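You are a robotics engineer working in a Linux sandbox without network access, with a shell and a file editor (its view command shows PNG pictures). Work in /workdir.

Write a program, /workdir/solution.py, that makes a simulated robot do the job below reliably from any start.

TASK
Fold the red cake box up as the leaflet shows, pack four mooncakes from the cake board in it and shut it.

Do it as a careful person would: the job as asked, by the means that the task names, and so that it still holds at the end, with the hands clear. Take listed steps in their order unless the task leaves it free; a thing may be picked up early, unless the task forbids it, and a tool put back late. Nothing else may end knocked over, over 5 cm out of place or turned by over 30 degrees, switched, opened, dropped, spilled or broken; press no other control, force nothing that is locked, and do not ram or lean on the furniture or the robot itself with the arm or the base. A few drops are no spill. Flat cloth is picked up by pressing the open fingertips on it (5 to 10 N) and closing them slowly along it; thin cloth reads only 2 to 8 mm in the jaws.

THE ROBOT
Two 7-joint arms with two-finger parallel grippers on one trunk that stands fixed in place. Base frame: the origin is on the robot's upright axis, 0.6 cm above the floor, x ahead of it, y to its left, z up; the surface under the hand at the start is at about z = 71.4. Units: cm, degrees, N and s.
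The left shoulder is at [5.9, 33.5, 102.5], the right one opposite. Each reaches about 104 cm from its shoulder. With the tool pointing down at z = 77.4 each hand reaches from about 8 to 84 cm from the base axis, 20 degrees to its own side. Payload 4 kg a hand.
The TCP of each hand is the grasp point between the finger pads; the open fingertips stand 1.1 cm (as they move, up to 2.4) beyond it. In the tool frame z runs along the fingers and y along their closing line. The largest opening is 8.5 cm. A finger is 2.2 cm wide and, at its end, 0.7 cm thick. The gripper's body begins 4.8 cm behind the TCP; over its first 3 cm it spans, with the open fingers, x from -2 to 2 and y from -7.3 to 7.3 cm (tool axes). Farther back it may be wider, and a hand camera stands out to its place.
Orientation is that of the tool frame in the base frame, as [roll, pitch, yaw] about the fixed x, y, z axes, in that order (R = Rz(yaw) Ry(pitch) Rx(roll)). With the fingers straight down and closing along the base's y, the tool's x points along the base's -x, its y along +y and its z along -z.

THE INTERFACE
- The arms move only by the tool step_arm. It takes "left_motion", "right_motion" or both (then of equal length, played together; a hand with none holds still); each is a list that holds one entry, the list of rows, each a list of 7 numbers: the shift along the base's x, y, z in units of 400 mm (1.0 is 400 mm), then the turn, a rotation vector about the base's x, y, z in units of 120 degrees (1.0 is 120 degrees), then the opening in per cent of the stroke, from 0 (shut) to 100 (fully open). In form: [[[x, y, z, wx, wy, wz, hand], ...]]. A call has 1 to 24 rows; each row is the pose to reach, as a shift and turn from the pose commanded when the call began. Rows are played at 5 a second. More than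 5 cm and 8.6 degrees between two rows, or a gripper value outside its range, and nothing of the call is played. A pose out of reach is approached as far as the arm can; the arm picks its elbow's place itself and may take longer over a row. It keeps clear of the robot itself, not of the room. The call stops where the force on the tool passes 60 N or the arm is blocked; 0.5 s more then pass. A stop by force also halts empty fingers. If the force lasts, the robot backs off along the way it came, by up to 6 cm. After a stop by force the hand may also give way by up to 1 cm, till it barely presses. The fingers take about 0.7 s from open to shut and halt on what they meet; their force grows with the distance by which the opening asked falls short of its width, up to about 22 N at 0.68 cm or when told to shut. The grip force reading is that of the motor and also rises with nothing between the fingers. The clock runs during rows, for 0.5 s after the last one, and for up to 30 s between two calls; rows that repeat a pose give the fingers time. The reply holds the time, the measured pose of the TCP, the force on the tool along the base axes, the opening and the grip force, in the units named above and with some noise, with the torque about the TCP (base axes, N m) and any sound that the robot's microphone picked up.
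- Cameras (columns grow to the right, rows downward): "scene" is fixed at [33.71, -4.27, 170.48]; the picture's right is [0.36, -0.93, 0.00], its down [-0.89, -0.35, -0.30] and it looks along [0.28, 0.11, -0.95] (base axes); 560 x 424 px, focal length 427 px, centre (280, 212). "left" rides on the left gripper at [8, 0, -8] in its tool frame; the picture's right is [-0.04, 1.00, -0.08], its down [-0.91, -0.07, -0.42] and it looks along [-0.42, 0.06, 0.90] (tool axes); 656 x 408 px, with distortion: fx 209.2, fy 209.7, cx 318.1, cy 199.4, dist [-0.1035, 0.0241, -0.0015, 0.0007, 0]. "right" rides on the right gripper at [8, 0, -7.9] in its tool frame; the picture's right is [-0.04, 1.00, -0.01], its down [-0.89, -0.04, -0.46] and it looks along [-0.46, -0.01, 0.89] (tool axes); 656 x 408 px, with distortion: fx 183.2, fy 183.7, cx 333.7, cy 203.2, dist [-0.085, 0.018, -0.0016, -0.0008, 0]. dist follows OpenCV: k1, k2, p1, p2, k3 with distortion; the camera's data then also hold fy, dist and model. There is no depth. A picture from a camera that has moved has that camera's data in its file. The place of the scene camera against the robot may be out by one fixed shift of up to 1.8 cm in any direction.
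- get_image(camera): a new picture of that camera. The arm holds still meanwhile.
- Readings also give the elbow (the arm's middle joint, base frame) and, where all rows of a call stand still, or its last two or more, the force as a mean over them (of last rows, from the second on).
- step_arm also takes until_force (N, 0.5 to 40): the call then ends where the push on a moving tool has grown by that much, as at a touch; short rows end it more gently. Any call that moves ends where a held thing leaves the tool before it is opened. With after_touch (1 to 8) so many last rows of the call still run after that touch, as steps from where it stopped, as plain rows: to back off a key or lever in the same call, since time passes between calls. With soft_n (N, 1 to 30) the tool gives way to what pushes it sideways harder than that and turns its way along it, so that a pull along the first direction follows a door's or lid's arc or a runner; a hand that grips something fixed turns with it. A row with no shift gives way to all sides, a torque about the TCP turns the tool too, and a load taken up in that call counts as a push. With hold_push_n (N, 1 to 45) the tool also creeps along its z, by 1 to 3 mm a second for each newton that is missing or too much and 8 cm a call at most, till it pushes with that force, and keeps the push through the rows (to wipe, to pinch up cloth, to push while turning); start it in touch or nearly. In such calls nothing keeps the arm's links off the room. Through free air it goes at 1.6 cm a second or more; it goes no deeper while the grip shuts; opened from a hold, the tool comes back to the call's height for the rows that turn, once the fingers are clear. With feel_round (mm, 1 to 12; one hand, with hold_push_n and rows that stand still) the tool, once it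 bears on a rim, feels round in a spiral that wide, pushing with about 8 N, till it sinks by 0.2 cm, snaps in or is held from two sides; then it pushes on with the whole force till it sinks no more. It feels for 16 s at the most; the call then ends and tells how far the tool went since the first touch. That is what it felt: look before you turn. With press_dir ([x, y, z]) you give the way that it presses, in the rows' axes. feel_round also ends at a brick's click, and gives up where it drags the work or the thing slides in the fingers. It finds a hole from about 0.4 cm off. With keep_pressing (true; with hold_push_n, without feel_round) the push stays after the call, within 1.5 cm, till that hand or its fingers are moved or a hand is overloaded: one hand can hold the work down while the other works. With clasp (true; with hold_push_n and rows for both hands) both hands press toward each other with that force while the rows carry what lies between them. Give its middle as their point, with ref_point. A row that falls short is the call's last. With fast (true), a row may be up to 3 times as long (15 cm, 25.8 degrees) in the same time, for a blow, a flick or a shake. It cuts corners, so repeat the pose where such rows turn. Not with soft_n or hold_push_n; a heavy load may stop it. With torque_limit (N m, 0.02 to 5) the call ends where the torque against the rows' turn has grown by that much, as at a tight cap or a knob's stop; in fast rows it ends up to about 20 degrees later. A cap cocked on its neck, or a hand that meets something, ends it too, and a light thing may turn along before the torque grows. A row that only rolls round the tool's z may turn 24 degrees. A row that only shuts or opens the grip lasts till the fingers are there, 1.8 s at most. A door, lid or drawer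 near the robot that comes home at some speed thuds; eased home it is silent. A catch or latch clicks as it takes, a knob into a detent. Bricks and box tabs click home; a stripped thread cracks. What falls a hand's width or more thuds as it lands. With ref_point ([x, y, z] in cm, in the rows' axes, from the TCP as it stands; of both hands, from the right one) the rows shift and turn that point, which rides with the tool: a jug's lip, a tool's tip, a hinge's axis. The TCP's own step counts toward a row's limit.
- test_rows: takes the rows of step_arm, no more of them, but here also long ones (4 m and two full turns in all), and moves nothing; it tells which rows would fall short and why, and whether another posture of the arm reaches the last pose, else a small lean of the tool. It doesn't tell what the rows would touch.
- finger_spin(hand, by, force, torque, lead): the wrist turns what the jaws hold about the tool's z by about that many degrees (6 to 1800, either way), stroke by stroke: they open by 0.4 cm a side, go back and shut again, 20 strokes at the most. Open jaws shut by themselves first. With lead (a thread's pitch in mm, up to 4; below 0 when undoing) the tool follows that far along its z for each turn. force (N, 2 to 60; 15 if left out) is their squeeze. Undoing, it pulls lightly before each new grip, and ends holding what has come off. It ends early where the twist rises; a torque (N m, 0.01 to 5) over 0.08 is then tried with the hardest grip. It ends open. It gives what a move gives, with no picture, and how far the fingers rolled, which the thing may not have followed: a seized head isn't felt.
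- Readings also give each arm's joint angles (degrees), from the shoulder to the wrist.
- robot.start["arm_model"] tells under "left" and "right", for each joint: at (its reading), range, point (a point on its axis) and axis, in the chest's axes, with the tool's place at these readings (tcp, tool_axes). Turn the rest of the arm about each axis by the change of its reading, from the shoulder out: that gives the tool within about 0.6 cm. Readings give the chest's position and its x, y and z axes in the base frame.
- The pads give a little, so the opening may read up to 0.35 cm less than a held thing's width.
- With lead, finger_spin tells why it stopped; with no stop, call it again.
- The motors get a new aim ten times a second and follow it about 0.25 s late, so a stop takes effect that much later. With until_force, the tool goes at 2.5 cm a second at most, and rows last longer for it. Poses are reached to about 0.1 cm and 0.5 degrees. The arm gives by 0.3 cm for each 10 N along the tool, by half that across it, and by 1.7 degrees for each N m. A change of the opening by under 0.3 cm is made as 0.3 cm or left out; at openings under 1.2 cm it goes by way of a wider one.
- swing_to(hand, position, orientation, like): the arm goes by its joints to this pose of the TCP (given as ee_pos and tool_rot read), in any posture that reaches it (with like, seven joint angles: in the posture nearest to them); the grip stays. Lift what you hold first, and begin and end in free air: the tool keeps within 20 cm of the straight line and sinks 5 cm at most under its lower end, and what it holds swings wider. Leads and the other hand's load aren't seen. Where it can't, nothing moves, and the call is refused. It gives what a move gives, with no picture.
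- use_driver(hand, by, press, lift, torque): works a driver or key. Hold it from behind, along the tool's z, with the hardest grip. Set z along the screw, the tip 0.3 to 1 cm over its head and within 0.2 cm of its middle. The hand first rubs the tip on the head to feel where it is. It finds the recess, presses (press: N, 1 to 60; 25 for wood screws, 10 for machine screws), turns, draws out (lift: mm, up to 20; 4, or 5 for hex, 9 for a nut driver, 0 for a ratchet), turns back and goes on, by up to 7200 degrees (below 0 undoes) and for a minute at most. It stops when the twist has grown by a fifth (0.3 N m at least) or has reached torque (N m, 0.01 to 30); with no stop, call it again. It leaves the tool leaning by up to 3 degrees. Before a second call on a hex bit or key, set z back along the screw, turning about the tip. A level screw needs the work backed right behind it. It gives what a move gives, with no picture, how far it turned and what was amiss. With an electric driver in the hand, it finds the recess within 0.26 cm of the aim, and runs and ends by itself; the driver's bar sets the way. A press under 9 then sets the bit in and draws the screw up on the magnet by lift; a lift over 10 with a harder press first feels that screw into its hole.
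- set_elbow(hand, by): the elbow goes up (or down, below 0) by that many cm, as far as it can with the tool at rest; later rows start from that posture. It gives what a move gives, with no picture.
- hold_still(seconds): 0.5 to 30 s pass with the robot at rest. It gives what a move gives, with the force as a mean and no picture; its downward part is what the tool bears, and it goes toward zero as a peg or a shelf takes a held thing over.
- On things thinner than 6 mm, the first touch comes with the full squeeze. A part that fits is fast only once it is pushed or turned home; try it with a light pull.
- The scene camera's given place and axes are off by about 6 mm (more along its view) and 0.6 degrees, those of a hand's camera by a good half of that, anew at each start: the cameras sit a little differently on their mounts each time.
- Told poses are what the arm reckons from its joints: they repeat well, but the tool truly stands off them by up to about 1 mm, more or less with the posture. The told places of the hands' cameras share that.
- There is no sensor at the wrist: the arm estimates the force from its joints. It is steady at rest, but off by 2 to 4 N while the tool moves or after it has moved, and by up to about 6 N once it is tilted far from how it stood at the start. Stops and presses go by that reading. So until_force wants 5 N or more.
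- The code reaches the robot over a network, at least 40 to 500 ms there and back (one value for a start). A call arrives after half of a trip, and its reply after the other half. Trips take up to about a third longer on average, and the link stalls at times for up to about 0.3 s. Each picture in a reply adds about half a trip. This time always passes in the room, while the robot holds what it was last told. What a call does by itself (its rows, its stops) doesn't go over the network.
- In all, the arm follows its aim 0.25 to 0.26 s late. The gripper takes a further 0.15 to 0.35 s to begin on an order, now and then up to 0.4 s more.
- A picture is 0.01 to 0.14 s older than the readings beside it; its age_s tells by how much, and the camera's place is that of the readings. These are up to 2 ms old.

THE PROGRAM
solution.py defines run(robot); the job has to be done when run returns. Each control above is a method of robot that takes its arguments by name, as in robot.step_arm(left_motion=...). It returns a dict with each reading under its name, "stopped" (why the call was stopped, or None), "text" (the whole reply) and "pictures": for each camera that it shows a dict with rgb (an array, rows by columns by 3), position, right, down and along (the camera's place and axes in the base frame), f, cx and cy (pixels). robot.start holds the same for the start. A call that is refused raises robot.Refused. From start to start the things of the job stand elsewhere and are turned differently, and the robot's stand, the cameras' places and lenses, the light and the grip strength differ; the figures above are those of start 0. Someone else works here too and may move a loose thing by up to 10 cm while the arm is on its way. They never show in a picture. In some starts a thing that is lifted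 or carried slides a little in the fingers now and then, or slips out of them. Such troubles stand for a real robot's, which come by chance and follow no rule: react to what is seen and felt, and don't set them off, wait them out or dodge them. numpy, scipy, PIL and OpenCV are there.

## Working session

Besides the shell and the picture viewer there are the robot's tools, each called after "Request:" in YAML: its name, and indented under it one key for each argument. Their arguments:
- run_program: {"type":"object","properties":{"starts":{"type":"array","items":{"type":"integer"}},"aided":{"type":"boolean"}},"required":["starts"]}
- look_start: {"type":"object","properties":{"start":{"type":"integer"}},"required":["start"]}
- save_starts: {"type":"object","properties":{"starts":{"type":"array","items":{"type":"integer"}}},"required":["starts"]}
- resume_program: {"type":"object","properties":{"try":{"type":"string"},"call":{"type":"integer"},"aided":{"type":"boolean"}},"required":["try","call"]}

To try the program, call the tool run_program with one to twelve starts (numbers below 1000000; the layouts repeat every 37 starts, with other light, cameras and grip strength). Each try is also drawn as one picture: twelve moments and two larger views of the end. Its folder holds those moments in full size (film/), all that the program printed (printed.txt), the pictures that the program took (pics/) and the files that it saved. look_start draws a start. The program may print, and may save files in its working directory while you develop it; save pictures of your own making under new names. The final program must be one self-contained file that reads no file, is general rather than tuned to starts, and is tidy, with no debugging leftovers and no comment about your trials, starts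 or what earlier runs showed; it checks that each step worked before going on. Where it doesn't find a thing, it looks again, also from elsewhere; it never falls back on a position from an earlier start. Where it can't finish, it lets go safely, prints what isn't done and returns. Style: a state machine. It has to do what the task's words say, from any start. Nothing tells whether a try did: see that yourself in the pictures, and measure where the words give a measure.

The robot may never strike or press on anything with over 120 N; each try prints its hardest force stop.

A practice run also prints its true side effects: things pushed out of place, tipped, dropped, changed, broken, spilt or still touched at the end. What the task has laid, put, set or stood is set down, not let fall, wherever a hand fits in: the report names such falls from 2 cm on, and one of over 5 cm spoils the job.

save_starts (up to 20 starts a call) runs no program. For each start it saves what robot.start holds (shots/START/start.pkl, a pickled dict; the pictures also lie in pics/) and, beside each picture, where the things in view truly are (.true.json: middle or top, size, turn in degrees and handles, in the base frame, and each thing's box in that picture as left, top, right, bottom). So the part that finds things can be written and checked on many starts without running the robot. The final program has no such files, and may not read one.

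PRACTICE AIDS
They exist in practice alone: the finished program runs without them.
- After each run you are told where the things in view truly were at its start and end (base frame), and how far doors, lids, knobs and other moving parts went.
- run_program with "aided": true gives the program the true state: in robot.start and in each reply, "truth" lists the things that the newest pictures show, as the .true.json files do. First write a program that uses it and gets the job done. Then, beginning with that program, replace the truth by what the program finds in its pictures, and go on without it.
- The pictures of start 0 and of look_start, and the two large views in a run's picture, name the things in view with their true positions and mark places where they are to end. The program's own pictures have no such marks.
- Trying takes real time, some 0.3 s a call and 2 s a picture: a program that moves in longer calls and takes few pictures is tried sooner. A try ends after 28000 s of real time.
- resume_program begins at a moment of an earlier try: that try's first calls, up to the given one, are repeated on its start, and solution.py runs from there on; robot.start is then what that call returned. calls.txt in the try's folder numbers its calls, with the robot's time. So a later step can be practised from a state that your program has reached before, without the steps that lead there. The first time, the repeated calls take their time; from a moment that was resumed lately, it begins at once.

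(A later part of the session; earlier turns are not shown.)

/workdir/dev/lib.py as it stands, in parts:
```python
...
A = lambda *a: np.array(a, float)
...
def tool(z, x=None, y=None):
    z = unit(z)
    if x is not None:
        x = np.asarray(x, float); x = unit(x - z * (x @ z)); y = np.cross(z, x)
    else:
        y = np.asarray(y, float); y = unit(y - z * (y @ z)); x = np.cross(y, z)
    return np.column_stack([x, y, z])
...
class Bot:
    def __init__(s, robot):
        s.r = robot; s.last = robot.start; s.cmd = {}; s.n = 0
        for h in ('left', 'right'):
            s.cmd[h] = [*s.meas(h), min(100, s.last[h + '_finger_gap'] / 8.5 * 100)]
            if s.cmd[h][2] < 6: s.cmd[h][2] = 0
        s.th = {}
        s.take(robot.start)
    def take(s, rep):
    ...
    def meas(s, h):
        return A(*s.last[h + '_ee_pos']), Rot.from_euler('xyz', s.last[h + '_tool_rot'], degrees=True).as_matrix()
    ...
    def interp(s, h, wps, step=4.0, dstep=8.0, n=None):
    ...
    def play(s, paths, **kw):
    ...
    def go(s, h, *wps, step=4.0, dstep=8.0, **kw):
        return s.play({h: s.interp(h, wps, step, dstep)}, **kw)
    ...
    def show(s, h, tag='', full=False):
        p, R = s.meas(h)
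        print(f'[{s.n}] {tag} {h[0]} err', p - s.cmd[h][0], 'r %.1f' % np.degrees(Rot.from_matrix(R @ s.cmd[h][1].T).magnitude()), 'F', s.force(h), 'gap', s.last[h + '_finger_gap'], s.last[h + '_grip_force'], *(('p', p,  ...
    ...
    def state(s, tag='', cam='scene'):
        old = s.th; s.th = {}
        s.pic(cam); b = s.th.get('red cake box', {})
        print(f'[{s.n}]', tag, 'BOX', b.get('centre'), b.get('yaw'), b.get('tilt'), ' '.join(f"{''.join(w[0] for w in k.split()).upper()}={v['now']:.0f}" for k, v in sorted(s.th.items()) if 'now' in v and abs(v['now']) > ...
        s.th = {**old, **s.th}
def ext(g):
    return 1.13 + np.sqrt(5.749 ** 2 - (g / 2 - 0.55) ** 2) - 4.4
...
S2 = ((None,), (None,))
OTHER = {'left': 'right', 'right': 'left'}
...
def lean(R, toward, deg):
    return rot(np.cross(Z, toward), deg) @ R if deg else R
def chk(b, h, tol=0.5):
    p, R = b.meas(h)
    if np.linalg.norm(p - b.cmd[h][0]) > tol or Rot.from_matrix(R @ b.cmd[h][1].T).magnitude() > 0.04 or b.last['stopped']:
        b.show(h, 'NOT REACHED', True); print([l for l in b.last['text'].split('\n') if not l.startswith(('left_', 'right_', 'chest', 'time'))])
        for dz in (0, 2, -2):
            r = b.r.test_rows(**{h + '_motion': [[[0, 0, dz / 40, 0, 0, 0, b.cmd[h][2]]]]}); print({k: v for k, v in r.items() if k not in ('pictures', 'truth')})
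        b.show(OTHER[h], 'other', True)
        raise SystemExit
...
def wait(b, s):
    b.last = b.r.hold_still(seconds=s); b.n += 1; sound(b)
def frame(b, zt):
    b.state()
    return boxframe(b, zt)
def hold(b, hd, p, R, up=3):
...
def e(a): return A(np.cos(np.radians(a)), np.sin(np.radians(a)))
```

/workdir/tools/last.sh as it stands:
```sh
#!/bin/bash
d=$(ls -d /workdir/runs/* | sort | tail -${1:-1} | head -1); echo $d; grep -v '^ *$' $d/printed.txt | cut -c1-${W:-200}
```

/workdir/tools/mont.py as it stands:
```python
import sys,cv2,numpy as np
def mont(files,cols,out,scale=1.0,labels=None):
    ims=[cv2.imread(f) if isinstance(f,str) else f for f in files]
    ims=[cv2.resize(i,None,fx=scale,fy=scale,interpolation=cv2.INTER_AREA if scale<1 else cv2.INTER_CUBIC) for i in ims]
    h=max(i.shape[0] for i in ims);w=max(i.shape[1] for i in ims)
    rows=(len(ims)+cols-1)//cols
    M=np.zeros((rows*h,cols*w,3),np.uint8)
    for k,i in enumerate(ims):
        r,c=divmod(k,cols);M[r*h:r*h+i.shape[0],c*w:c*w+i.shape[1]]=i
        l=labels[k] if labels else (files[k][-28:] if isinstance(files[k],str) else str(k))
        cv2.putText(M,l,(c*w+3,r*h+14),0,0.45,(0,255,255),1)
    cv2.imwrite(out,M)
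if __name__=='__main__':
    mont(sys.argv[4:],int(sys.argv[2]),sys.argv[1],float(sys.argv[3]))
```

```bash
cd /workdir && for i in 1; do tools/last.sh $i; done
```

```text
/workdir/runs/027_start35
(array([0.06, 0.04, 1.99]), array([ -9.57, -10.13,  32.2 ]))
-0.2 0.8 ['u-0.08 z-0.02 > -0.00 a-0.0 h1.16', 'u-0.05 z-0.03 > -0.02 a-0.0 h1.10', 'u-0.05 z-0.03 > 0.10 a0.0 h1.11']
-0.2 1.2 ['u-0.04 z-0.02 > 1.20 a12.5 h-0.03', 'u-0.07 z-0.01 > 1.19 a12.8 h-0.04', 'u-0.07 z0.00 > 1.20 a12.0 h-0.03']
-0.2 1.7 ['u-0.08 z0.01 > 1.63 a12.5 h-0.02', 'u-0.14 z0.00 > 1.59 a12.4 h-0.01', 'u-0.16 z0.00 > 1.61 a12.4 h-0.06']
0.0 0.8 ['u-0.13 z0.03 > 0.03 a-0.0 h1.09', 'u-0.11 z0.05 > 0.08 a0.1 h1.14', 'u-0.08 z0.04 > 0.02 a-0.0 h1.13']
0.0 1.2 ['u-0.11 z0.04 > 1.14 a11.9 h0.00', 'u-0.13 z0.02 > 1.10 a12.9 h0.02', 'u-0.14 z0.05 > 1.10 a11.8 h0.02']
0.0 1.7 ['u-0.15 z0.02 > 1.57 a12.3 h0.02', 'u-0.17 z0.07 > 1.54 a12.0 h0.06', 'u-0.19 z0.01 > 1.55 a11.7 h-0.01']
0.08 0.8 ['u-0.18 z0.03 > 0.01 a0.0 h1.08', 'u-0.19 z0.02 > 0.06 a-0.0 h1.04', 'u-0.14 z0.06 > 0.05 a-0.0 h1.05']
0.08 1.2 ['u-0.18 z0.04 > 1.07 a11.4 h0.02', 'u-0.18 z0.07 > 1.10 a10.6 h0.03', 'u-0.18 z0.05 > 1.10 a10.2 h0.04']
0.08 1.7 ['u-0.21 z0.06 > 1.53 a11.4 h0.02', 'u-0.24 z0.06 > 1.50 a11.1 h0.04', 'u-0.25 z0.06 > 1.49 a11.3 h0.04']
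```

```bash
cd /workdir && cat > dev/s1.py <<'EOF'
zt = 71.46
class Held:
    def __init__(s, b, hd, x, y, Rf, up=8):
        s.b, s.hd = b, hd
        s.W0, s.ex, s.ey = frame(b, zt); R = Rf(s.ex, s.ey); p = s.W0(x, y, 0)
        b.go(hd, tip(p + up * Z, R)); chk(b, hd)
        b.go(hd, tip(p + 1 * Z, R), step=1.5); s.t0 = s.tip()
        b.go(hd, tip(p - 1.5 * Z, R), step=0.6)
    def tip(s):
        p, R = s.b.meas(s.hd); return p + R[:, 2] * ext(0)
    def W(s, x, y, z): return s.W0(x, y, z) + (s.tip() - s.t0) * A(1, 1, 0)
    def off(s, up=9): s.b.go(s.hd, (s.b.cmd[s.hd][0] + (up + 1.5) * Z,), step=1.5)
def lift(b, k, wk, hinge, U, L, Rw, top, pull):
    sx = np.sign(Rw[:, 0] @ U); H = k.W(*hinge, 0); hd = k.hd
    def P(u, z): return tip(H + u * U + z * Z + sx * 1.1 * Rw[:, 0], Rw)
    def corner():
        p, R = b.meas(wk); c = p + R[:, 2] * ext(0) - sx * 1.1 * R[:, 0] - H; return A(c @ U, c[2])
    b.go(wk, P(L + .8, 9), P(L + .8, 1)); chk(b, wk); b.go(wk, P(L + .8, -0.25), step=0.5); H[2] += corner()[1]
    b.go(wk, P(L + .8, -0.1), P(L, -0.1), step=0.5); h0 = b.cmd[hd][0]
    b.play({wk: b.interp(wk, [P(L - 1.7, -0.1)], n=5), hd: b.interp(hd, [(h0 + pull * U,)], n=5)}); c = corner(); b.show(wk, c); b.show(hd)
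    def arc1(th): return P(*(A(c[0] - L, 0.15) + L * e(th) - 0.15 * e(th + 90) + A(0.08, 0.05) * (min(th / 4, 4) * e(th + 90) - np.interp(th, [30, 50], [21, 16]) * e(th))))
    b.go(wk, *[arc1(t) for t in range(0, top + 1, 4)], *S2, *S2, step=0.5); b.show(wk, corner())
    b.play({wk: b.interp(wk, [P(L + 1, L * e(top)[1])], n=6), hd: b.interp(hd, [(h0,)], n=3)}); b.go(wk, P(L + 1.2, 0.3), step=1); b.state('rest', cam=wk)
def side(b, sg):
    wk = 'left' if sg < 0 else 'right'; hd = OTHER[wk]
    W, ex, ey = frame(b, zt); U = sg * ex; Rw = tool(-Z, x=-U)
    b.go(wk, tip(W(sg * 16, 0, 9), Rw)); chk(b, wk)
    k = Held(b, hd, 0, 0, lambda ex, ey: lean(tool(-Z, x=-ey), -sg * ex, 25))
    lift(b, k, wk, (sg * 7.65, 0), U, 4.35, Rw, 48, 0.5)
    H = k.W(sg * 7.65, 0, 0)
    def P(u, z, t=0):
        R = lean(Rw, U, t); return tip(H + u * U + z * Z - 1.1 * R[:, 0], R)
    def arc(th): return P(*(A(0, .15) + 3.6 * e(th) - .15 * e(th + 90)), np.interp(th, [50, 95], [0, 20]))
    b.go(wk, P(4.0, 0.3), *[arc(t) for t in np.linspace(15, 153, 24)], step=0.7); wait(b, 6); b.show(wk)
    b.go(wk, arc(125), arc(100), arc(80), arc(65), P(7, 9), step=1.5); b.state('released', cam=wk)
    k.off()
def ears(b, sg):
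    wk = 'left' if sg < 0 else 'right'; hd = OTHER[wk]
    W, ex, ey = frame(b, zt); U = sg * ex; R = tool(-Z, x=-ey)
    b.go(wk, tip(W(sg * 15, 0, 9), R)); chk(b, wk)
    for sy in (-1, 1):
        k = Held(b, hd, 0, -4 * sy, lambda ex, ey: lean(tool(-Z, x=-ey), -sg * ex, 25), 3)
        Hh = k.W(sg * 7.65, sy * 7.83, 0)
        def E(th, z=1.2):
            t = np.radians(th); er = sy * ey * np.cos(t) - U * np.sin(t); en = -sy * ey * np.sin(t) - U * np.cos(t)
            return tip(Hh + 3.9 * er - 1.3 * en + z * Z, R)
        b.go(wk, E(-45, 7)); chk(b, wk); b.go(wk, E(-45), step=1.5); chk(b, wk)
        b.go(wk, *[E(t) for t in range(-30, 146, 8)]); b.show(wk); wait(b, 3)
        b.go(wk, E(110), E(90), E(70), E(60), E(60, 7), E(-45, 7)); b.state('rel', cam=wk)
        k.off(3 if sy < 0 else 9)
def front(b):
    wk, hd = 'left', 'right'
    W, ex, ey = frame(b, zt); Rw = tool(-Z, x=-ey); U = -ey
    b.go(wk, tip(W(-15, -18, 9), Rw))
    k = Held(b, hd, 0, 2, lambda ex, ey: lean(lean(tool(-Z, x=-ex), ex, 8), ey, 20))
    lift(b, k, wk, (0, -12.9), U, 4.2, Rw, 64, 1.8)
    H = k.W(0, -8.15, 0)
    def P(u, z, t=0):
        R = lean(Rw, U, t); return tip(H + u * U + z * Z + 1.1 * R[:, 0], R)
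    def curl(a): return P(*(A(0, 0.1) + 4.32 * e(a) + .69 * e(2 * a) + 2.7 * e(3 * a + 12)), min(20, a * 1.5))
    b.go(wk, P(8.5, 0.3), *[curl(a) for a in np.arange(0, 41, 2)], step=0.7); wait(b, 2)
    b.go(wk, curl(30), curl(20), P(9, 3, 10), P(8, 0.6, 10), step=1); b.state('rest', cam=wk)
    b.go(wk, P(6, 0.7, 15), P(4.7, 0.8, 18), *[P(*(3.4 * e(t)), np.interp(t, [15, 30, 55, 85], [20, 30, 25, 0])) for t in range(18, 91, 8)], step=0.7); b.show(wk); wait(b, 3)
    b.go(wk, P(4, 3), P(6, 5), P(6, 11)); b.state('rest', cam=wk)
    k.off(3)
def roll(b):
    wk, hd = 'left', 'right'
    k = Held(b, hd, 0, 2, lambda ex, ey: lean(lean(tool(-Z, x=-ex), ex, 8), ey, 20), 3); ex, ey = k.ex, k.ey
    Rw = tool(-Z, x=ex)
    def G(yi, z, g, t=0):
        R = lean(Rw, -ey, t); return tip(k.W(-2.5, yi, z) + R[:, 1] * g / 2, R, g)
    b.go(wk, G(-14.5, 11, 3, 20)); chk(b, wk)
    b.go(wk, G(-14.5, 5.8, 3, 20), step=1.5)
    b.go(wk, G(-11, 6.5, 3, 20), G(-8.5, 6.6, 3, 20), G(-7, 6.3, 3, 20), step=0.6)
    for a in ((-6.2, 5.7, 3, 20), (-6, 5.0, 2.8, 15), (-5.9, 4.3, 2.6, 10), (-5.8, 3.6, 2.6, 5), (-5.7, 2.8, 2.6, 0), (-5.7, 2, 2.6, 0), (-5.8, 1.0, 2.6), (-6.4, 1.0, 2.0), (-6.9, 1.0, 1.5), (-7.3, 1.0, 1.0), (-7.8, 1.0, 0)):
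        b.go(wk, G(*a), *S2, step=0.5); b.show(wk, a); b.state(cam=wk)
        if (b.meas(wk)[0] - b.cmd[wk][0])[2] > 1.6: raise SystemExit
    b.go(wk, G(-6.3, 1.0, 3), *S2, *S2); b.state('open', cam=wk)
    b.go(wk, G(-6.3, 8, 3)); k.off(); b.state('up', cam=wk)
STAGES = [lambda b: side(b, -1), lambda b: side(b, 1), lambda b: ears(b, 1), lambda b: ears(b, -1), front, roll]
def main(robot):
    b = Bot(robot)
    for i, f in enumerate(STAGES):
        if FROM <= i <= TO:
            print('=== stage', i, 'after call', b.n); f(b)
    print('=== end', b.n)
EOF
cat > dev/mks.sh <<'EOF'
#!/bin/bash
cd /workdir; f=$1; t=$2; shift; shift; cat dev/lib.py "$@" > solution.py; echo "FROM, TO = $f, $t" >> solution.py; python3 -m py_compile solution.py
EOF
chmod +x dev/mks.sh; dev/mks.sh 0 9 dev/s1.py
```

```text
(no output)
```

Request:
run_program:
  starts: [33]
  aided: true

```text
start 33: the program ran to its end; ended at 249 s after 131 calls; force stops 0; side effects: cake box is still touched; cake box front is still touched; cake box inner is still touched; picture: runs/028_start33/film.png
truly, at the start (base frame, cm): red cake box middle [48.4, 5.7, 71.7], turned -88.0 degrees; mooncake middle [49.7, -16.3, 74.1], turned 116.0 degrees; red cake box inside top [48.5, 5.7, 71.8], turned -88.0 degrees; mooncake middle [58.5, -15.6, 74.1], turned -158.0 degrees; mooncake middle [49.7, -29.2, 74.1], turned 38.0 degrees; mooncake middle [56.2, -25.2, 74.1], turned -35.0 degrees; red cake box left side middle [48.1, 15.5, 71.7], turned to 0.0 degrees (shut 90.0, open 0.0); red cake box left front ear middle [37.6, 15.2, 71.7], turned to -0.0 degrees (shut 90.0, open 0.0); red cake box front wall middle [38.0, 5.4, 71.7], turned to -0.0 degrees (shut 90.0, open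 0.0); cake board middle [53.7, -22.5, 72.1], turned 101.0 degrees; red cake box wall top middle [35.6, 5.3, 71.7], turned to -0.0 degrees (shut 90.0, open 0.0); red cake box inner wall middle [33.1, 5.3, 71.7], turned to 0.0 degrees (shut 90.0, open 0.0); red cake box left back ear middle [58.4, 15.7, 71.7], turned to 0.0 degrees (shut 90.0, open 0.0); red cake box back wall middle [58.7, 6.0, 71.7], turned to -0.0 degrees (shut 90.0, open 0.0); red cake box right side middle [48.6, -4.1, 71.7], turned to 0.0 degrees (shut 90.0, open 0.0); red cake box right front ear middle [38.1, -4.4, 71.7], turned to -0.0 degrees (shut 90.0, open 0.0)
truly, at the end (base frame, cm): red cake box middle [49.2, 6.1, 71.7], turned -88.0 degrees; red cake box inside top [49.3, 6.1, 71.8], turned -88.0 degrees; mooncake middle [58.5, -15.6, 74.1], turned -158.0 degrees; mooncake middle [56.2, -25.2, 74.1], turned -35.0 degrees; red cake box wall top middle [41.1, 5.8, 76.3], turned to 14.8 degrees (shut 90.0, open 0.0); red cake box inner wall middle [42.9, 5.9, 75.3], turned to 113.0 degrees (shut 90.0, open 0.0); red cake box left front ear middle [41.2, 11.1, 74.2], turned to 90.9 degrees (shut 90.0, open 0.0); red cake box front wall middle [41.0, 5.8, 73.8], turned to 90.7 degrees (shut 90.0, open 0.0); red cake box right back ear middle [57.6, 0.7, 74.1], turned to 78.3 degrees (shut 90.0, open 0.0); red cake box back wall middle [59.5, 6.4, 71.7], turned to 0.0 degrees (shut 90.0, open 0.0); red cake box left back ear middle [57.3, 11.9, 74.1], turned to 78.3 degrees (shut 90.0, open 0.0); red cake box right side middle [49.4, -1.9, 73.8], turned to 82.6 degrees (shut 90.0, open 0.0); red cake box right front ear middle [41.5, 0.6, 74.2], turned to 90.9 degrees (shut 90.0, open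 0.0); red cake box left side middle [48.9, 14.0, 73.8], turned to 82.6 degrees (shut 90.0, open 0.0); red cake box lid middle [69.3, 6.6, 71.7], turned to -0.0 degrees (shut 90.0, open 0.0); red cake box right lid wing middle [69.8, -2.2, 71.7], turned to 0.0 degrees (shut 90.0, open 0.0)
truly, parts that move: red cake box left side turns from 90 (shut) to 0 (open) degrees: 0 at the start, 0 to 144.6 on the way, 82.6 at the end; red cake box left front ear turns from 90 (shut) to 0 (open) degrees: -0 at the start, -24.1 to 139.1 on the way, 90.9 at the end; red cake box front wall turns from 90 (shut) to 0 (open) degrees: -0 at the start, -0 to 91.1 on the way, 90.7 at the end; red cake box wall top turns from 90 (shut) to 0 (open) degrees: -0 at the start, -0 to 14.8 on the way, 14.8 at the end; red cake box inner wall turns from 90 (shut) to 0 (open) degrees: 0 at the start, 0 to 113 on the way, 113 at the end; red cake box left back ear turns from 90 (shut) to 0 (open) degrees: 0 at the start, -24 to 138.9 on the way, 78.3 at the end; red cake box back wall turns from 90 (shut) to 0 (open) degrees: -0 at the start, -0 to 0.1 on the way, 0 at the end; red cake box right side turns from 90 (shut) to 0 (open) degrees: 0 at the start, 0 to 144.8 on the way, 82.6 at the end
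```

```bash
cd /workdir && tools/last.sh
```

```text
/workdir/runs/028_start33
=== stage 0 after call 0
[1]  BOX [48.4, 5.7, 71.7] -88.0 0 
[3]  BOX [48.4, 5.7, 71.7] -88.0 0 
[10] [4.19 0.01] l err [-0.02  1.48  0.14] r 1.7 F [-2.5 21.2  6.7] gap 0.0 86.3
[10]  r err [ 0.21 -0.26  1.8 ] r 0.5 F [ -8.2 -12.5  34.7] gap 0.0 76.3
[11] [2.81 3.15] l err [0.02 1.02 0.37] r 1.2 F [-3.  17.6 11. ] gap 0.0 86.3
[14] rest BOX [48.6, 5.9, 71.7] -88.0 0 LS=20
[17]  l err [0.01 0.16 0.39] r 0.3 F [-4.3  4.8  8.6] gap 0.0 85.7
[19] released BOX [48.7, 5.9, 71.7] -88.0 0 LBE=-10 LFE=-10 LS=85
=== stage 1 after call 20
[21]  BOX [48.4, 5.7, 71.7] -88.0 0 LBE=-10 LFE=-10 LS=85
[23]  BOX [48.4, 5.7, 71.7] -88.0 0 LBE=-10 LFE=-10 LS=85
[30] [4.35 0.01] r err [ 0.   -1.62  0.14] r 1.9 F [ -1.8 -22.8   8.2] gap 0.0 85.2
[30]  l err [0.14 0.36 1.82] r 0.5 F [-9.5 12.6 42. ] gap 0.0 75.7
[31] [3.02 3.12] r err [ 0.04 -1.08  0.34] r 1.3 F [ -1.5 -15.7   8.5] gap 0.0 85.6
[34] rest BOX [48.6, 5.6, 71.7] -88.0 0 LBE=-10 LFE=-10 LS=85 RS=20
[37]  r err [ 0.13 -0.19  0.44] r 0.1 F [-3.5 -5.3  6.7] gap 0.0 85.4
[39] released BOX [48.7, 5.6, 71.7] -88.0 0 LBE=-10 LFE=-10 LS=85 RBE=-10 RFE=-10 RS=85
=== stage 2 after call 40
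[41]  BOX [48.4, 5.7, 71.7] -88.0 0 LBE=-10 LFE=-10 LS=85 RBE=-10 RFE=-10 RS=85
[43]  BOX [48.4, 5.7, 71.7] -88.0 0 LBE=-10 LFE=-10 LS=85 RBE=-10 RFE=-10 RS=85
[49]  r err [ 0.   -0.04 -0.  ] r 0.2 F [-0.4  1.6  1.2] gap 0.0 76.1
[52] rel BOX [48.8, 5.5, 71.7] -88.0 0 LBE=-10 LFE=-10 LS=85 RFE=78 RS=83
[54]  BOX [48.5, 5.7, 71.7] -88.0 0 LBE=-10 LFE=-10 LS=85 RBE=-10 RFE=78 RS=83
[60]  r err [0.02 0.01 0.04] r 0.1 F [1.3 2.6 0.6] gap 0.0 76.2
[63] rel BOX [48.7, 5.6, 71.7] -89.0 0 LBE=-10 LFE=-10 LS=85 RBE=78 RS=82
=== stage 3 after call 64
[65]  BOX [48.6, 5.6, 71.7] -89.0 0 LFE=-10 LS=85 RBE=78 RFE=78 RS=82
[67]  BOX [48.6, 5.6, 71.7] -89.0 0 LBE=-10 LFE=-10 LS=85 RBE=78 RFE=78 RS=82
[73]  l err [ 0.09 -0.01 -0.  ] r 0.3 F [-2.6 -2.   2.4] gap 0.0 75.9
[76] rel BOX [48.9, 6.0, 71.7] -88.0 0 LBE=-10 LFE=79 LS=82 RBE=78 RFE=78 RS=82
[78]  BOX [48.6, 5.7, 71.7] -88.0 0 LBE=-10 LFE=79 LS=82 RBE=78 RFE=78 RS=82
[84]  l err [ 0.01 -0.    0.01] r 0.3 F [-2.7 -0.3  1.5] gap 0.0 75.3
[87] rel BOX [48.8, 6.0, 71.7] -88.0 0 LBE=78 LFE=79 LS=82 RBE=78 RFE=78 RS=82
=== stage 4 after call 88
[89]  BOX [48.6, 5.8, 71.7] -88.0 0 LBE=78 LFE=79 LS=82 RBE=78 RS=82
[91]  BOX [48.6, 5.8, 71.7] -88.0 0 LBE=78 LFE=79 LS=82 RBE=78 RS=82
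[98] [4.32 0.01] l err [-1.73 -0.07  0.15] r 2.2 F [-32.3  -1.2  11.9] gap 0.0 85.4
[98]  r err [1.96 0.18 1.94] r 2.9 F [18.6  3.  20.5] gap 0.0 86.0
[99] [1.27 3.32] l err [-0.02 -0.02  0.09] r 0.2 F [-4.7 -0.8  5.6] gap 0.0 85.9
[102] rest BOX [48.8, 6.1, 71.7] -89.0 0 FW=1 IW=35 LBE=78 LFE=79 LS=82 RBE=78 RFE=78 RS=82 WT=1
[107] rest BOX [49.1, 6.2, 71.7] -89.0 0 FW=16 IW=45 LBE=78 LFE=79 LS=82 RBE=78 RFE=78 RS=82 WT=1
[108]  l err [-0.07 -0.04  0.11] r 0.3 F [-5.2 -2.4  3.2] gap 0.0 84.8
[111] rest BOX [49.5, 6.2, 71.7] -89.0 0 FW=44 IW=45 LBE=78 LFE=79 LS=80 RBE=78 RFE=78 RS=80 WT=2
=== stage 5 after call 112
[113]  BOX [48.9, 5.8, 71.7] -88.0 0 FW=44 IW=45 LBE=78 LFE=79 LS=80 RBE=78 RFE=78 RS=80 WT=2
[120] (-6.2, 5.7, 3, 20) l err [-0.08 -0.03  0.02] r 0.3 F [-2.6  0.2  5.6] gap 2.99 0.1
[121]  BOX [49.1, 6.0, 71.7] -88.0 0 FW=90 IW=69 LBE=78 LFE=90 LS=80 RBE=78 RFE=90 RS=80 WT=7
[122] (-6, 5.0, 2.8, 15) l err [-0.02 -0.05  0.16] r 0.3 F [-3.2 -0.3  6.3] gap 2.66 0.2
[123]  BOX [49.1, 6.0, 71.7] -88.0 0 FW=91 IW=81 LBE=78 LFE=92 LS=80 RBE=78 RFE=92 RS=80 WT=10
[124] (-5.9, 4.3, 2.6, 10) l err [ 0.09 -0.06  0.22] r 0.4 F [-2.9 -0.5  8.8] gap 2.74 0.6
[125]  BOX [49.1, 6.1, 71.7] -88.0 0 FW=91 IW=94 LBE=78 LFE=94 LS=80 RBE=78 RFE=94 RS=80 WT=12
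[126] (-5.8, 3.6, 2.6, 5) l err [-0.04 -0.06  0.52] r 0.4 F [-4.9  0.5 14.6] gap 2.63 3.0
[127]  BOX [49.1, 6.1, 71.7] -88.0 0 FW=91 IW=106 LBE=78 LFE=91 LS=81 RBE=78 RFE=91 RS=81 WT=10
[128] (-5.7, 2.8, 2.6, 0) l err [-0.13 -0.09  1.1 ] r 0.2 F [-8.5  2.3 25. ] gap 2.74 7.9
[129]  BOX [49.1, 6.1, 71.7] -88.0 0 FW=91 IW=110 LBE=78 LFE=91 LS=82 RBE=78 RFE=91 RS=82 WT=12
[130] (-5.7, 2, 2.6, 0) l err [-0.13 -0.08  1.66] r 0.2 F [-11.5   4.3  36.3] gap 2.77 13.0
[131]  BOX [49.2, 6.1, 71.7] -88.0 0 FW=91 IW=113 LBE=78 LFE=91 LS=82 RBE=78 RFE=91 RS=82 WT=15
```

```bash
cd /workdir && python3 - <<'EOF'
s=open('dev/s1.py').read()
s=s.replace("np.linspace(15, 153, 24)","np.linspace(15, 162, 24)").replace("range(-30, 146, 8)]); b.show(wk);","range(-48, 161, 8)]); b.show(wk); b.state('bent', cam=wk);").replace("E(-45","E(-60")
s=s.replace("lift(b, k, wk, (0, -12.9), U, 4.2, Rw, 64, 1.8)","lift(b, k, wk, (0, -12.9), U, 4.2, Rw, 56, 0.9)")
s=s.replace("b.go(wk, E(110), E(90), E(70), E(60), E(60, 7), E(-60, 7))","b.go(wk, E(135), E(110), E(90), E(70), E(60), E(60, 7), E(-60, 7))")
s=s.replace("        k.off(3 if sy < 0 else 9)","""        if sy > 0:
            b.go(wk, tip(k.W(sg * 11.5, 3, 7), R), tip(k.W(sg * 11.5, 3, 2.5), R), tip(k.W(sg * 8.8, 3, 2.5), R), *S2, step=1); b.show(wk); b.state('square', cam=wk)
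            b.go(wk, tip(k.W(sg * 11.5, 3, 2.5), R), tip(k.W(sg * 14, 3, 9), R), step=1); b.state('rel', cam=wk)
        k.off(3 if sy < 0 else 9)""")
s=s.replace("""G(-7, 6.3, 3, 20), step=0.6)
    for a in ((-6.2, 5.7, 3, 20), (-6, 5.0, 2.8, 15), (-5.9, 4.3, 2.6, 10), (-5.8, 3.6, 2.6, 5), ""","""G(-7, 6.3, 2.6, 20), G(-6.2, 5.7, 2.6, 20), G(-6, 5.0, 2.6, 15), G(-5.9, 4.3, 2.6, 10), G(-5.8, 3.6, 2.6, 5), step=1)
    for a in ((-5.8, 3.6, 2.6, 5), """)
open('dev/s1.py','w').write(s)
s=open('dev/lib.py').read()
s=s.replace("""        print(f'[{s.n}]', tag, 'BOX', b.get('centre'), b.get('yaw'), b.get('tilt'), ' '.join(f"{''.join(w[0] for w in k.split()).upper()}={v['now']:.0f}" for k, v in sorted(s.th.items()) if 'now' in v and abs(v['now']) > 0.4))""","""        if tag is not None: print(f'[{s.n}]', tag, 'BOX', b.get('centre'), b.get('yaw'), b.get('tilt') or '', ' '.join(f"{''.join(w[0] for w in k.split()).upper()}={v['now']:.0f}" for k, v in sorted(s.th.items()) if 'now' in v and abs(v['now'] - s.shown.get(k, 0)) > 0.6 and not s.shown.update({k: v['now']})))""").replace("s.th = {}\n        s.take(robot.start)","s.th = {}; s.shown = {}\n        s.take(robot.start)").replace("    b.state()\n    return boxframe","    b.state(None)\n    return boxframe")
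open('dev/lib.py','w').write(s)
EOF
dev/mks.sh 0 9 dev/s1.py
```

```text
(no output)
```

Request:
run_program:
  starts: [33]
  aided: true

```text
start 33: the program ran to its end; ended at 265 s after 143 calls; force stops 0; side effects: cake box is still touched; cake box front is still touched; cake box inner is still touched; picture: runs/029_start33/film.png
truly, at the start (base frame, cm): red cake box middle [48.4, 5.7, 71.7], turned -88.0 degrees; mooncake middle [49.7, -16.3, 74.1], turned 116.0 degrees; red cake box inside top [48.5, 5.7, 71.8], turned -88.0 degrees; mooncake middle [58.5, -15.6, 74.1], turned -158.0 degrees; mooncake middle [49.7, -29.2, 74.1], turned 38.0 degrees; mooncake middle [56.2, -25.2, 74.1], turned -35.0 degrees; red cake box left side middle [48.1, 15.5, 71.7], turned to 0.0 degrees (shut 90.0, open 0.0); red cake box left front ear middle [37.6, 15.2, 71.7], turned to -0.0 degrees (shut 90.0, open 0.0); red cake box front wall middle [38.0, 5.4, 71.7], turned to -0.0 degrees (shut 90.0, open 0.0); cake board middle [53.7, -22.5, 72.1], turned 101.0 degrees; red cake box wall top middle [35.6, 5.3, 71.7], turned to -0.0 degrees (shut 90.0, open 0.0); red cake box inner wall middle [33.1, 5.3, 71.7], turned to 0.0 degrees (shut 90.0, open 0.0); red cake box left back ear middle [58.4, 15.7, 71.7], turned to 0.0 degrees (shut 90.0, open 0.0); red cake box back wall middle [58.7, 6.0, 71.7], turned to -0.0 degrees (shut 90.0, open 0.0); red cake box right side middle [48.6, -4.1, 71.7], turned to 0.0 degrees (shut 90.0, open 0.0); red cake box right front ear middle [38.1, -4.4, 71.7], turned to -0.0 degrees (shut 90.0, open 0.0)
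truly, at the end (base frame, cm): red cake box middle [49.2, 6.1, 71.7], turned -89.0 degrees; red cake box inside top [49.3, 6.1, 71.8], turned -89.0 degrees; mooncake middle [58.5, -15.6, 74.1], turned -158.0 degrees; mooncake middle [56.2, -25.2, 74.1], turned -35.0 degrees; red cake box wall top middle [41.1, 5.9, 76.3], turned to 14.4 degrees (shut 90.0, open 0.0); red cake box inner wall middle [42.2, 5.9, 74.7], turned to 138.5 degrees (shut 90.0, open 0.0); red cake box left front ear middle [41.2, 10.8, 73.8], turned to 90.1 degrees (shut 90.0, open 0.0); red cake box front wall middle [41.0, 5.9, 73.8], turned to 90.6 degrees (shut 90.0, open 0.0); red cake box right back ear middle [57.1, 1.1, 73.8], turned to 91.2 degrees (shut 90.0, open 0.0); red cake box left back ear middle [56.8, 11.5, 73.8], turned to 90.3 degrees (shut 90.0, open 0.0); red cake box right side middle [49.3, -1.5, 73.8], turned to 89.9 degrees (shut 90.0, open 0.0); red cake box back wall middle [59.5, 6.4, 71.7], turned to 0.0 degrees (shut 90.0, open 0.0); red cake box left side middle [49.0, 13.7, 73.8], turned to 90.6 degrees (shut 90.0, open 0.0); red cake box lid middle [69.3, 6.6, 71.7], turned to -0.0 degrees (shut 90.0, open 0.0); red cake box right lid wing middle [69.8, -2.2, 71.7], turned to 0.0 degrees (shut 90.0, open 0.0); red cake box left lid wing middle [69.3, 15.4, 71.7], turned to 0.0 degrees (shut 90.0, open 0.0)
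truly, parts that move: red cake box left side turns from 90 (shut) to 0 (open) degrees: 0 at the start, 0 to 154.5 on the way, 90.6 at the end; red cake box left front ear turns from 90 (shut) to 0 (open) degrees: -0 at the start, -58.7 to 161.2 on the way, 90.1 at the end; red cake box front wall turns from 90 (shut) to 0 (open) degrees: -0 at the start, -0.1 to 90.7 on the way, 90.6 at the end; red cake box wall top turns from 90 (shut) to 0 (open) degrees: -0 at the start, -0 to 14.9 on the way, 14.4 at the end; red cake box inner wall turns from 90 (shut) to 0 (open) degrees: 0 at the start, 0 to 138.9 on the way, 138.5 at the end; red cake box left back ear turns from 90 (shut) to 0 (open) degrees: 0 at the start, -58.7 to 158.3 on the way, 90.3 at the end; red cake box back wall turns from 90 (shut) to 0 (open) degrees: -0 at the start, -0 to 0.1 on the way, 0 at the end; red cake box right side turns from 90 (shut) to 0 (open) degrees: 0 at the start, 0 to 153.9 on the way, 89.9 at the end
```

```bash
cd /workdir && tools/last.sh
```

```text
/workdir/runs/029_start33
=== stage 0 after call 0
[10] [ 4.21 -0.01] l err [0.08 1.51 0.12] r 1.6 F [-1.3 21.6  5.7] gap 0.0 85.3
[10]  r err [ 0.26 -0.34  1.8 ] r 0.5 F [ -7.7 -12.1  31.9] gap 0.0 68.4
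[11] [2.72 3.13] l err [0.15 0.92 0.35] r 1.1 F [-4.8 13.3 11.3] gap 0.0 85.1
[14] rest BOX [48.7, 5.8, 71.7] -88.0  LS=20
[17]  l err [0.05 0.04 0.39] r 0.2 F [-5.3  6.4  7.5] gap 0.0 86.0
[19] released BOX [48.7, 5.8, 71.7] -88.0  LBE=-30 LFE=-30 LS=90
=== stage 1 after call 20
[30] [4.36 0.01] r err [ 0.13 -1.62  0.14] r 2.0 F [ -0.9 -23.7  10.3] gap 0.0 85.8
[30]  l err [0.2  0.33 1.81] r 0.5 F [-11.5  14.1  44. ] gap 0.0 75.9
[31] [2.97 3.14] r err [ 0.19 -1.    0.36] r 1.3 F [ -1.7 -16.8  11.7] gap 0.0 86.2
[34] rest BOX [48.7, 5.6, 71.7] -88.0  RS=20
[37]  r err [ 0.13 -0.08  0.48] r 0.3 F [-2.7 -4.5  7.4] gap 0.0 85.0
[39] released BOX [48.8, 5.6, 71.7] -88.0  RBE=-29 RFE=-29 RS=90
=== stage 2 after call 40
[50]  r err [ 0.02 -0.   -0.05] r 0.3 F [-0.4  2.1 -1.1] gap 0.0 67.8
[51] bent BOX [48.9, 5.5, 71.7] -88.0  RFE=159 RS=84
[54] rel BOX [48.9, 5.5, 71.7] -88.0  RFE=91
[63]  r err [-0.07  0.    0.02] r 0.3 F [0.1 2.4 0.1] gap 0.0 68.3
[64] bent BOX [48.8, 5.5, 71.7] -88.0  RBE=159
[67] rel BOX [48.8, 5.5, 71.7] -88.0  RBE=91
[68]  r err [ 0.03 -0.16  0.04] r 0.2 F [ 0.8 -1.4  1.2] gap 0.0 67.9
[69] square BOX [48.8, 5.5, 71.7] -88.0  RS=92
[71] rel BOX [48.8, 5.5, 71.7] -88.0  RS=90
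=== stage 3 after call 72
[82]  l err [ 0.03 -0.08 -0.01] r 0.1 F [-3.5 -2.1  2.5] gap 0.0 75.5
[83] bent BOX [49.0, 5.9, 71.7] -88.0  LFE=161 LS=84
[86] rel BOX [49.0, 6.0, 71.7] -88.0  LFE=92
[95]  l err [ 0.04 -0.07  0.03] r 0.2 F [-1.6 -2.5  2.2] gap 0.0 75.6
[96] bent BOX [48.9, 5.9, 71.7] -88.0  LBE=158 LS=82
[99] rel BOX [48.9, 6.0, 71.7] -88.0  LBE=90
[100]  l err [0.05 0.11 0.01] r 0.3 F [-1.5  2.1  0.9] gap 0.0 75.9
[101] square BOX [48.9, 6.0, 71.7] -88.0  LS=92
[103] rel BOX [48.9, 6.0, 71.7] -88.0  LS=91
=== stage 4 after call 104
[114] [ 3.97 -0.01] l err [-1.4  -0.03  0.12] r 1.8 F [-26.2  -1.1  11.4] gap 0.0 85.9
[114]  r err [1.33 0.23 1.94] r 1.8 F [10.7  2.3 22.3] gap 0.0 85.9
[115] [2.17 3.25] l err [-0.87  0.07  0.27] r 1.2 F [-18.6   0.9  12.7] gap 0.0 85.4
[118] rest BOX [49.6, 6.0, 71.7] -89.0  IW=18
[123] rest BOX [49.8, 6.1, 71.7] -89.0  FW=17 IW=43 WT=1
[124]  l err [ 0.01 -0.13  0.06] r 0.2 F [-4.8 -1.5  5.3] gap 0.0 85.6
[127] rest BOX [49.8, 6.1, 71.7] -89.0  FW=48
=== stage 5 after call 128
[136] (-5.8, 3.6, 2.6, 5) l err [-0.01 -0.1   0.42] r 0.2 F [-3.4  1.8 11. ] gap 2.66 2.4
[137]  BOX [49.1, 6.1, 71.7] -89.0  FW=91 IW=108 RFE=92 RS=90 WT=13
[138] (-5.7, 2.8, 2.6, 0) l err [-0.12 -0.13  0.6 ] r 0.4 F [-6.9  1.7 13.8] gap 2.74 4.5
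[139]  BOX [49.1, 6.1, 71.7] -89.0  IW=125 LFE=93 RFE=93 WT=12
[140] (-5.7, 2, 2.6, 0) l err [-0.17 -0.12  0.9 ] r 0.4 F [-9.6  1.2 22.4] gap 2.81 8.6
[141]  BOX [49.1, 6.1, 71.7] -89.0  IW=139 LFE=90 RFE=90
[142] (-5.8, 1.0, 2.6) l err [-0.05 -0.1   1.72] r 0.3 F [-10.2   5.3  39.2] gap 2.92 16.9
[143]  BOX [49.2, 6.1, 71.7] -89.0  WT=14
```

```bash
cd /workdir && python3 tools/mont.py v/a.png 2 1.3 $(ls runs/029_start33/pics/*.png | tail -4)
```

```text
(no output)
```

View /workdir/v/a.png

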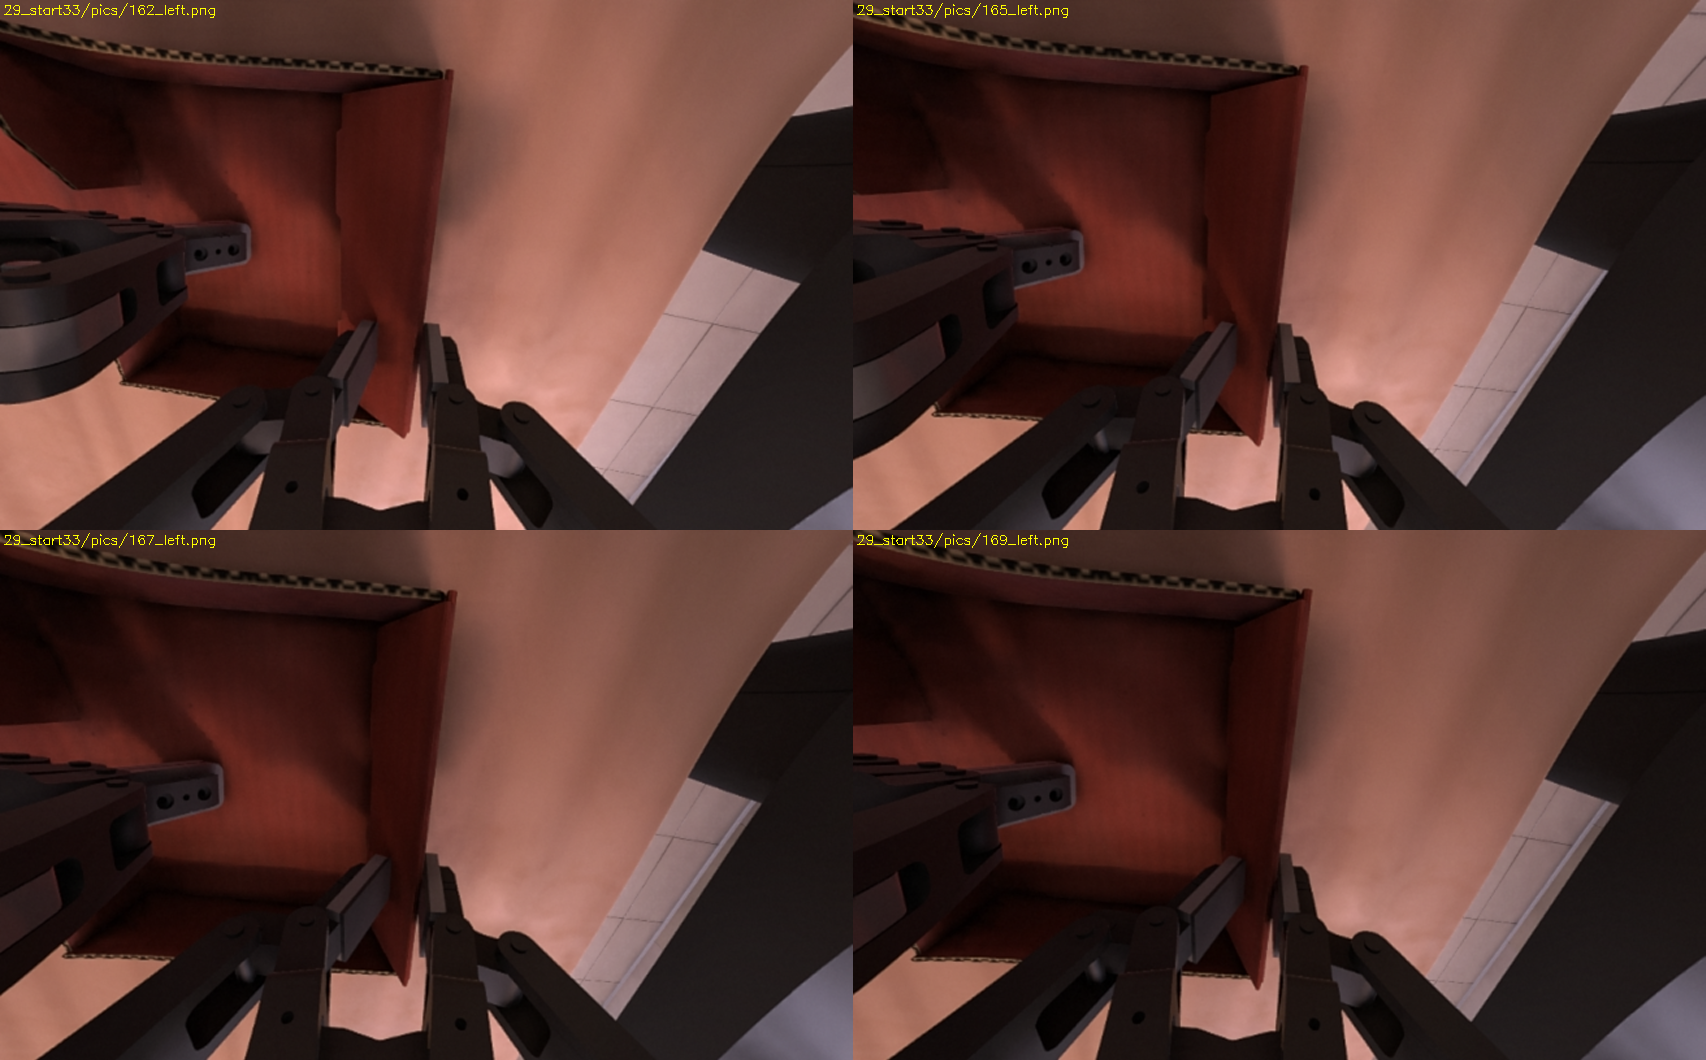

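```bash
cd /workdir && python3 - <<'EOF'
s=open('dev/s1.py').read()
i=s.index("G(-7, 6.3, 2.6, 20)"); j=s.index("        b.go(wk, G(*a)")
s=s[:i]+"""G(-7, 6.3, 3, 20), G(-6.0, 5.7, 3, 20), G(-5.6, 5.0, 3, 20), G(-5.4, 4.3, 3.3, 20), G(-5.2, 3.6, 3.5, 20), step=1)
    for a in ((-5.2, 3.6, 3.5, 20), (-5.0, 2.8, 3.7, 18), (-4.8, 2, 3.7, 14), (-4.8, 1.0, 3.7, 5), (-5.7, 0.9, 2.7), (-6.4, 0.8, 2.0), (-6.9, 0.7, 1.5), (-7.3, 0.6, 1.0), (-7.8, 0.5, 0), (-7.6, 0.4, 0)):
"""+s[j:]
open('dev/s1.py','w').write(s)
EOF
dev/mks.sh 5 9 dev/s1.py
```

```text
(no output)
```

Request:
resume_program:
  try: "029_start33"
  call: 128
  aided: true

```text
start 33: the program ran to its end; ended at 281 s after 32 calls; force stops 0; side effects: none; picture: runs/030_start33/film.png
truly, at the start (base frame, cm): red cake box middle [48.4, 5.7, 71.7], turned -88.0 degrees; mooncake middle [49.7, -16.3, 74.1], turned 116.0 degrees; red cake box inside top [48.5, 5.7, 71.8], turned -88.0 degrees; mooncake middle [58.5, -15.6, 74.1], turned -158.0 degrees; mooncake middle [49.7, -29.2, 74.1], turned 38.0 degrees; mooncake middle [56.2, -25.2, 74.1], turned -35.0 degrees; red cake box left side middle [48.1, 15.5, 71.7], turned to 0.0 degrees (shut 90.0, open 0.0); red cake box left front ear middle [37.6, 15.2, 71.7], turned to -0.0 degrees (shut 90.0, open 0.0); red cake box front wall middle [38.0, 5.4, 71.7], turned to -0.0 degrees (shut 90.0, open 0.0); cake board middle [53.7, -22.5, 72.1], turned 101.0 degrees; red cake box wall top middle [35.6, 5.3, 71.7], turned to -0.0 degrees (shut 90.0, open 0.0); red cake box inner wall middle [33.1, 5.3, 71.7], turned to 0.0 degrees (shut 90.0, open 0.0); red cake box left back ear middle [58.4, 15.7, 71.7], turned to 0.0 degrees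 (shut 90.0, open 0.0); red cake box back wall middle [58.7, 6.0, 71.7], turned to -0.0 degrees (shut 90.0, open 0.0); red cake box right side middle [48.6, -4.1, 71.7], turned to 0.0 degrees (shut 90.0, open 0.0); red cake box right front ear middle [38.1, -4.4, 71.7], turned to -0.0 degrees (shut 90.0, open 0.0)
truly, at the end (base frame, cm): red cake box middle [49.5, 6.1, 71.7], turned -89.0 degrees; mooncake middle [49.7, -16.3, 74.1], turned 116.0 degrees; red cake box inside top [49.7, 6.1, 71.8], turned -89.0 degrees; mooncake middle [58.5, -15.6, 74.1], turned -158.0 degrees; mooncake middle [56.2, -25.2, 74.1], turned -35.0 degrees; red cake box wall top middle [41.6, 6.0, 76.0], turned to 88.5 degrees (shut 90.0, open 0.0); red cake box inner wall middle [42.0, 6.0, 73.9], turned to 90.5 degrees (shut 90.0, open 0.0); red cake box left front ear middle [41.6, 10.9, 73.8], turned to 89.6 degrees (shut 90.0, open 0.0); red cake box front wall middle [41.3, 6.0, 73.8], turned to 89.3 degrees (shut 90.0, open 0.0); red cake box left side middle [49.3, 13.7, 73.8], turned to 90.7 degrees (shut 90.0, open 0.0); red cake box right back ear middle [57.4, 1.1, 73.8], turned to 91.2 degrees (shut 90.0, open 0.0); red cake box left back ear middle [57.2, 11.5, 73.8], turned to 90.3 degrees (shut 90.0, open 0.0); red cake box right side middle [49.6, -1.5, 73.8], turned to 90.1 degrees (shut 90.0, open 0.0); red cake box back wall middle [59.8, 6.3, 71.7], turned to -0.0 degrees (shut 90.0, open 0.0); red cake box lid middle [69.6, 6.5, 71.7], turned to 0.0 degrees (shut 90.0, open 0.0); red cake box right lid wing middle [70.1, -2.3, 71.7], turned to 0.0 degrees (shut 90.0, open 0.0)
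truly, parts that move: red cake box left side turns from 90 (shut) to 0 (open) degrees: 0 at the start, 0 to 154.5 on the way, 90.7 at the end; red cake box left front ear turns from 90 (shut) to 0 (open) degrees: -0 at the start, -58.7 to 161.2 on the way, 89.6 at the end; red cake box front wall turns from 90 (shut) to 0 (open) degrees: -0 at the start, -0.1 to 90.7 on the way, 89.3 at the end; red cake box wall top turns from 90 (shut) to 0 (open) degrees: -0 at the start, -0 to 93.9 on the way, 88.5 at the end; red cake box inner wall turns from 90 (shut) to 0 (open) degrees: 0 at the start, 0 to 139.3 on the way, 90.5 at the end; red cake box left back ear turns from 90 (shut) to 0 (open) degrees: 0 at the start, -58.7 to 158.3 on the way, 90.3 at the end; red cake box back wall turns from 90 (shut) to 0 (open) degrees: -0 at the start, -0 to 0.1 on the way, -0 at the end; red cake box right side turns from 90 (shut) to 0 (open) degrees: 0 at the start, 0 to 153.9 on the way, 90.1 at the end
```

```bash
cd /workdir && tools/last.sh; python3 tools/mont.py v/a.png 4 0.7 $(ls runs/030_start33/pics/*.png | tail -12)
```

```text
/workdir/runs/030_start33
=== stage 5 after call 0
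[8] (-5.2, 3.6, 3.5, 20) l err [-0.02 -0.03  0.28] r 0.3 F [-4.4 -1.9 10.5] gap 3.64 2.5
[9]  BOX [49.1, 6.1, 71.7] -89.0  FW=91 IW=114 LBE=90 LFE=93 LS=91 RBE=91 RFE=92 RS=90 WT=13
[10] (-5.0, 2.8, 3.7, 18) l err [-0.12 -0.04  0.62] r 0.2 F [-6.1  1.8 16.5] gap 3.67 5.3
[11]  BOX [49.1, 6.1, 71.7] -89.0  IW=129 WT=12
[12] (-4.8, 2, 3.7, 14) l err [-0.28 -0.06  0.86] r 0.4 F [-8.2  0.8 23.3] gap 3.74 7.9
[13]  BOX [49.1, 6.1, 71.7] -89.0  IW=139 LFE=90 RFE=90
[14] (-4.8, 1.0, 3.7, 5) l err [-0.19 -0.1   1.25] r 0.7 F [-10.    2.6  29.2] gap 3.89 13.5
[15]  BOX [49.2, 6.1, 71.7] -89.0  
[16] (-5.7, 0.9, 2.7) l err [-0.15 -0.09  1.  ] r 0.8 F [-10.1   3.9  25.3] gap 2.99 16.1
[17]  BOX [49.2, 6.1, 71.7] -89.0  IW=122 WT=54
   SOUND ['heard: click, click']
[18] (-6.4, 0.8, 2.0) l err [-0.05 -0.09  1.1 ] r 0.3 F [-7.   3.7 25.2] gap 2.41 30.6
[19]  BOX [49.2, 6.1, 71.7] -89.0  IW=87 WT=94
  call 20 stopped: stopped in row 3 (left hand): the held thing left the tool; the commanded pose is now the measured one
[20] (-6.9, 0.7, 1.5) l err [0. 0. 0.] r 0.0 F [-0.4 -1.9  2.2] gap 1.58 0.5
[21]  BOX [49.3, 6.1, 71.7] -89.0  FW=89 IW=88 LFE=90 WT=91
[22] (-7.3, 0.6, 1.0) l err [-0.02  0.    0.05] r 0.3 F [-2.2 -1.6  1.2] gap 1.04 1.4
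[23]  BOX [49.3, 6.1, 71.7] -89.0  IW=89 WT=91
[24] (-7.8, 0.5, 0) l err [-0.04 -0.02  0.17] r 0.3 F [-3.6 -1.7  5.7] gap 0.94 69.6
[25]  BOX [49.4, 6.1, 71.7] -89.0  FW=90 IW=90
[26] (-7.6, 0.4, 0) l err [-0.1  -0.03  0.26] r 0.3 F [-5.4 -1.1  8.1] gap 0.94 69.3
[27]  BOX [49.6, 6.1, 71.7] -89.0  
[29] open BOX [49.5, 6.2, 71.7] -89.0  FW=89 WT=88
[32] up BOX [49.5, 6.1, 71.7] -89.0  
=== end 32
```

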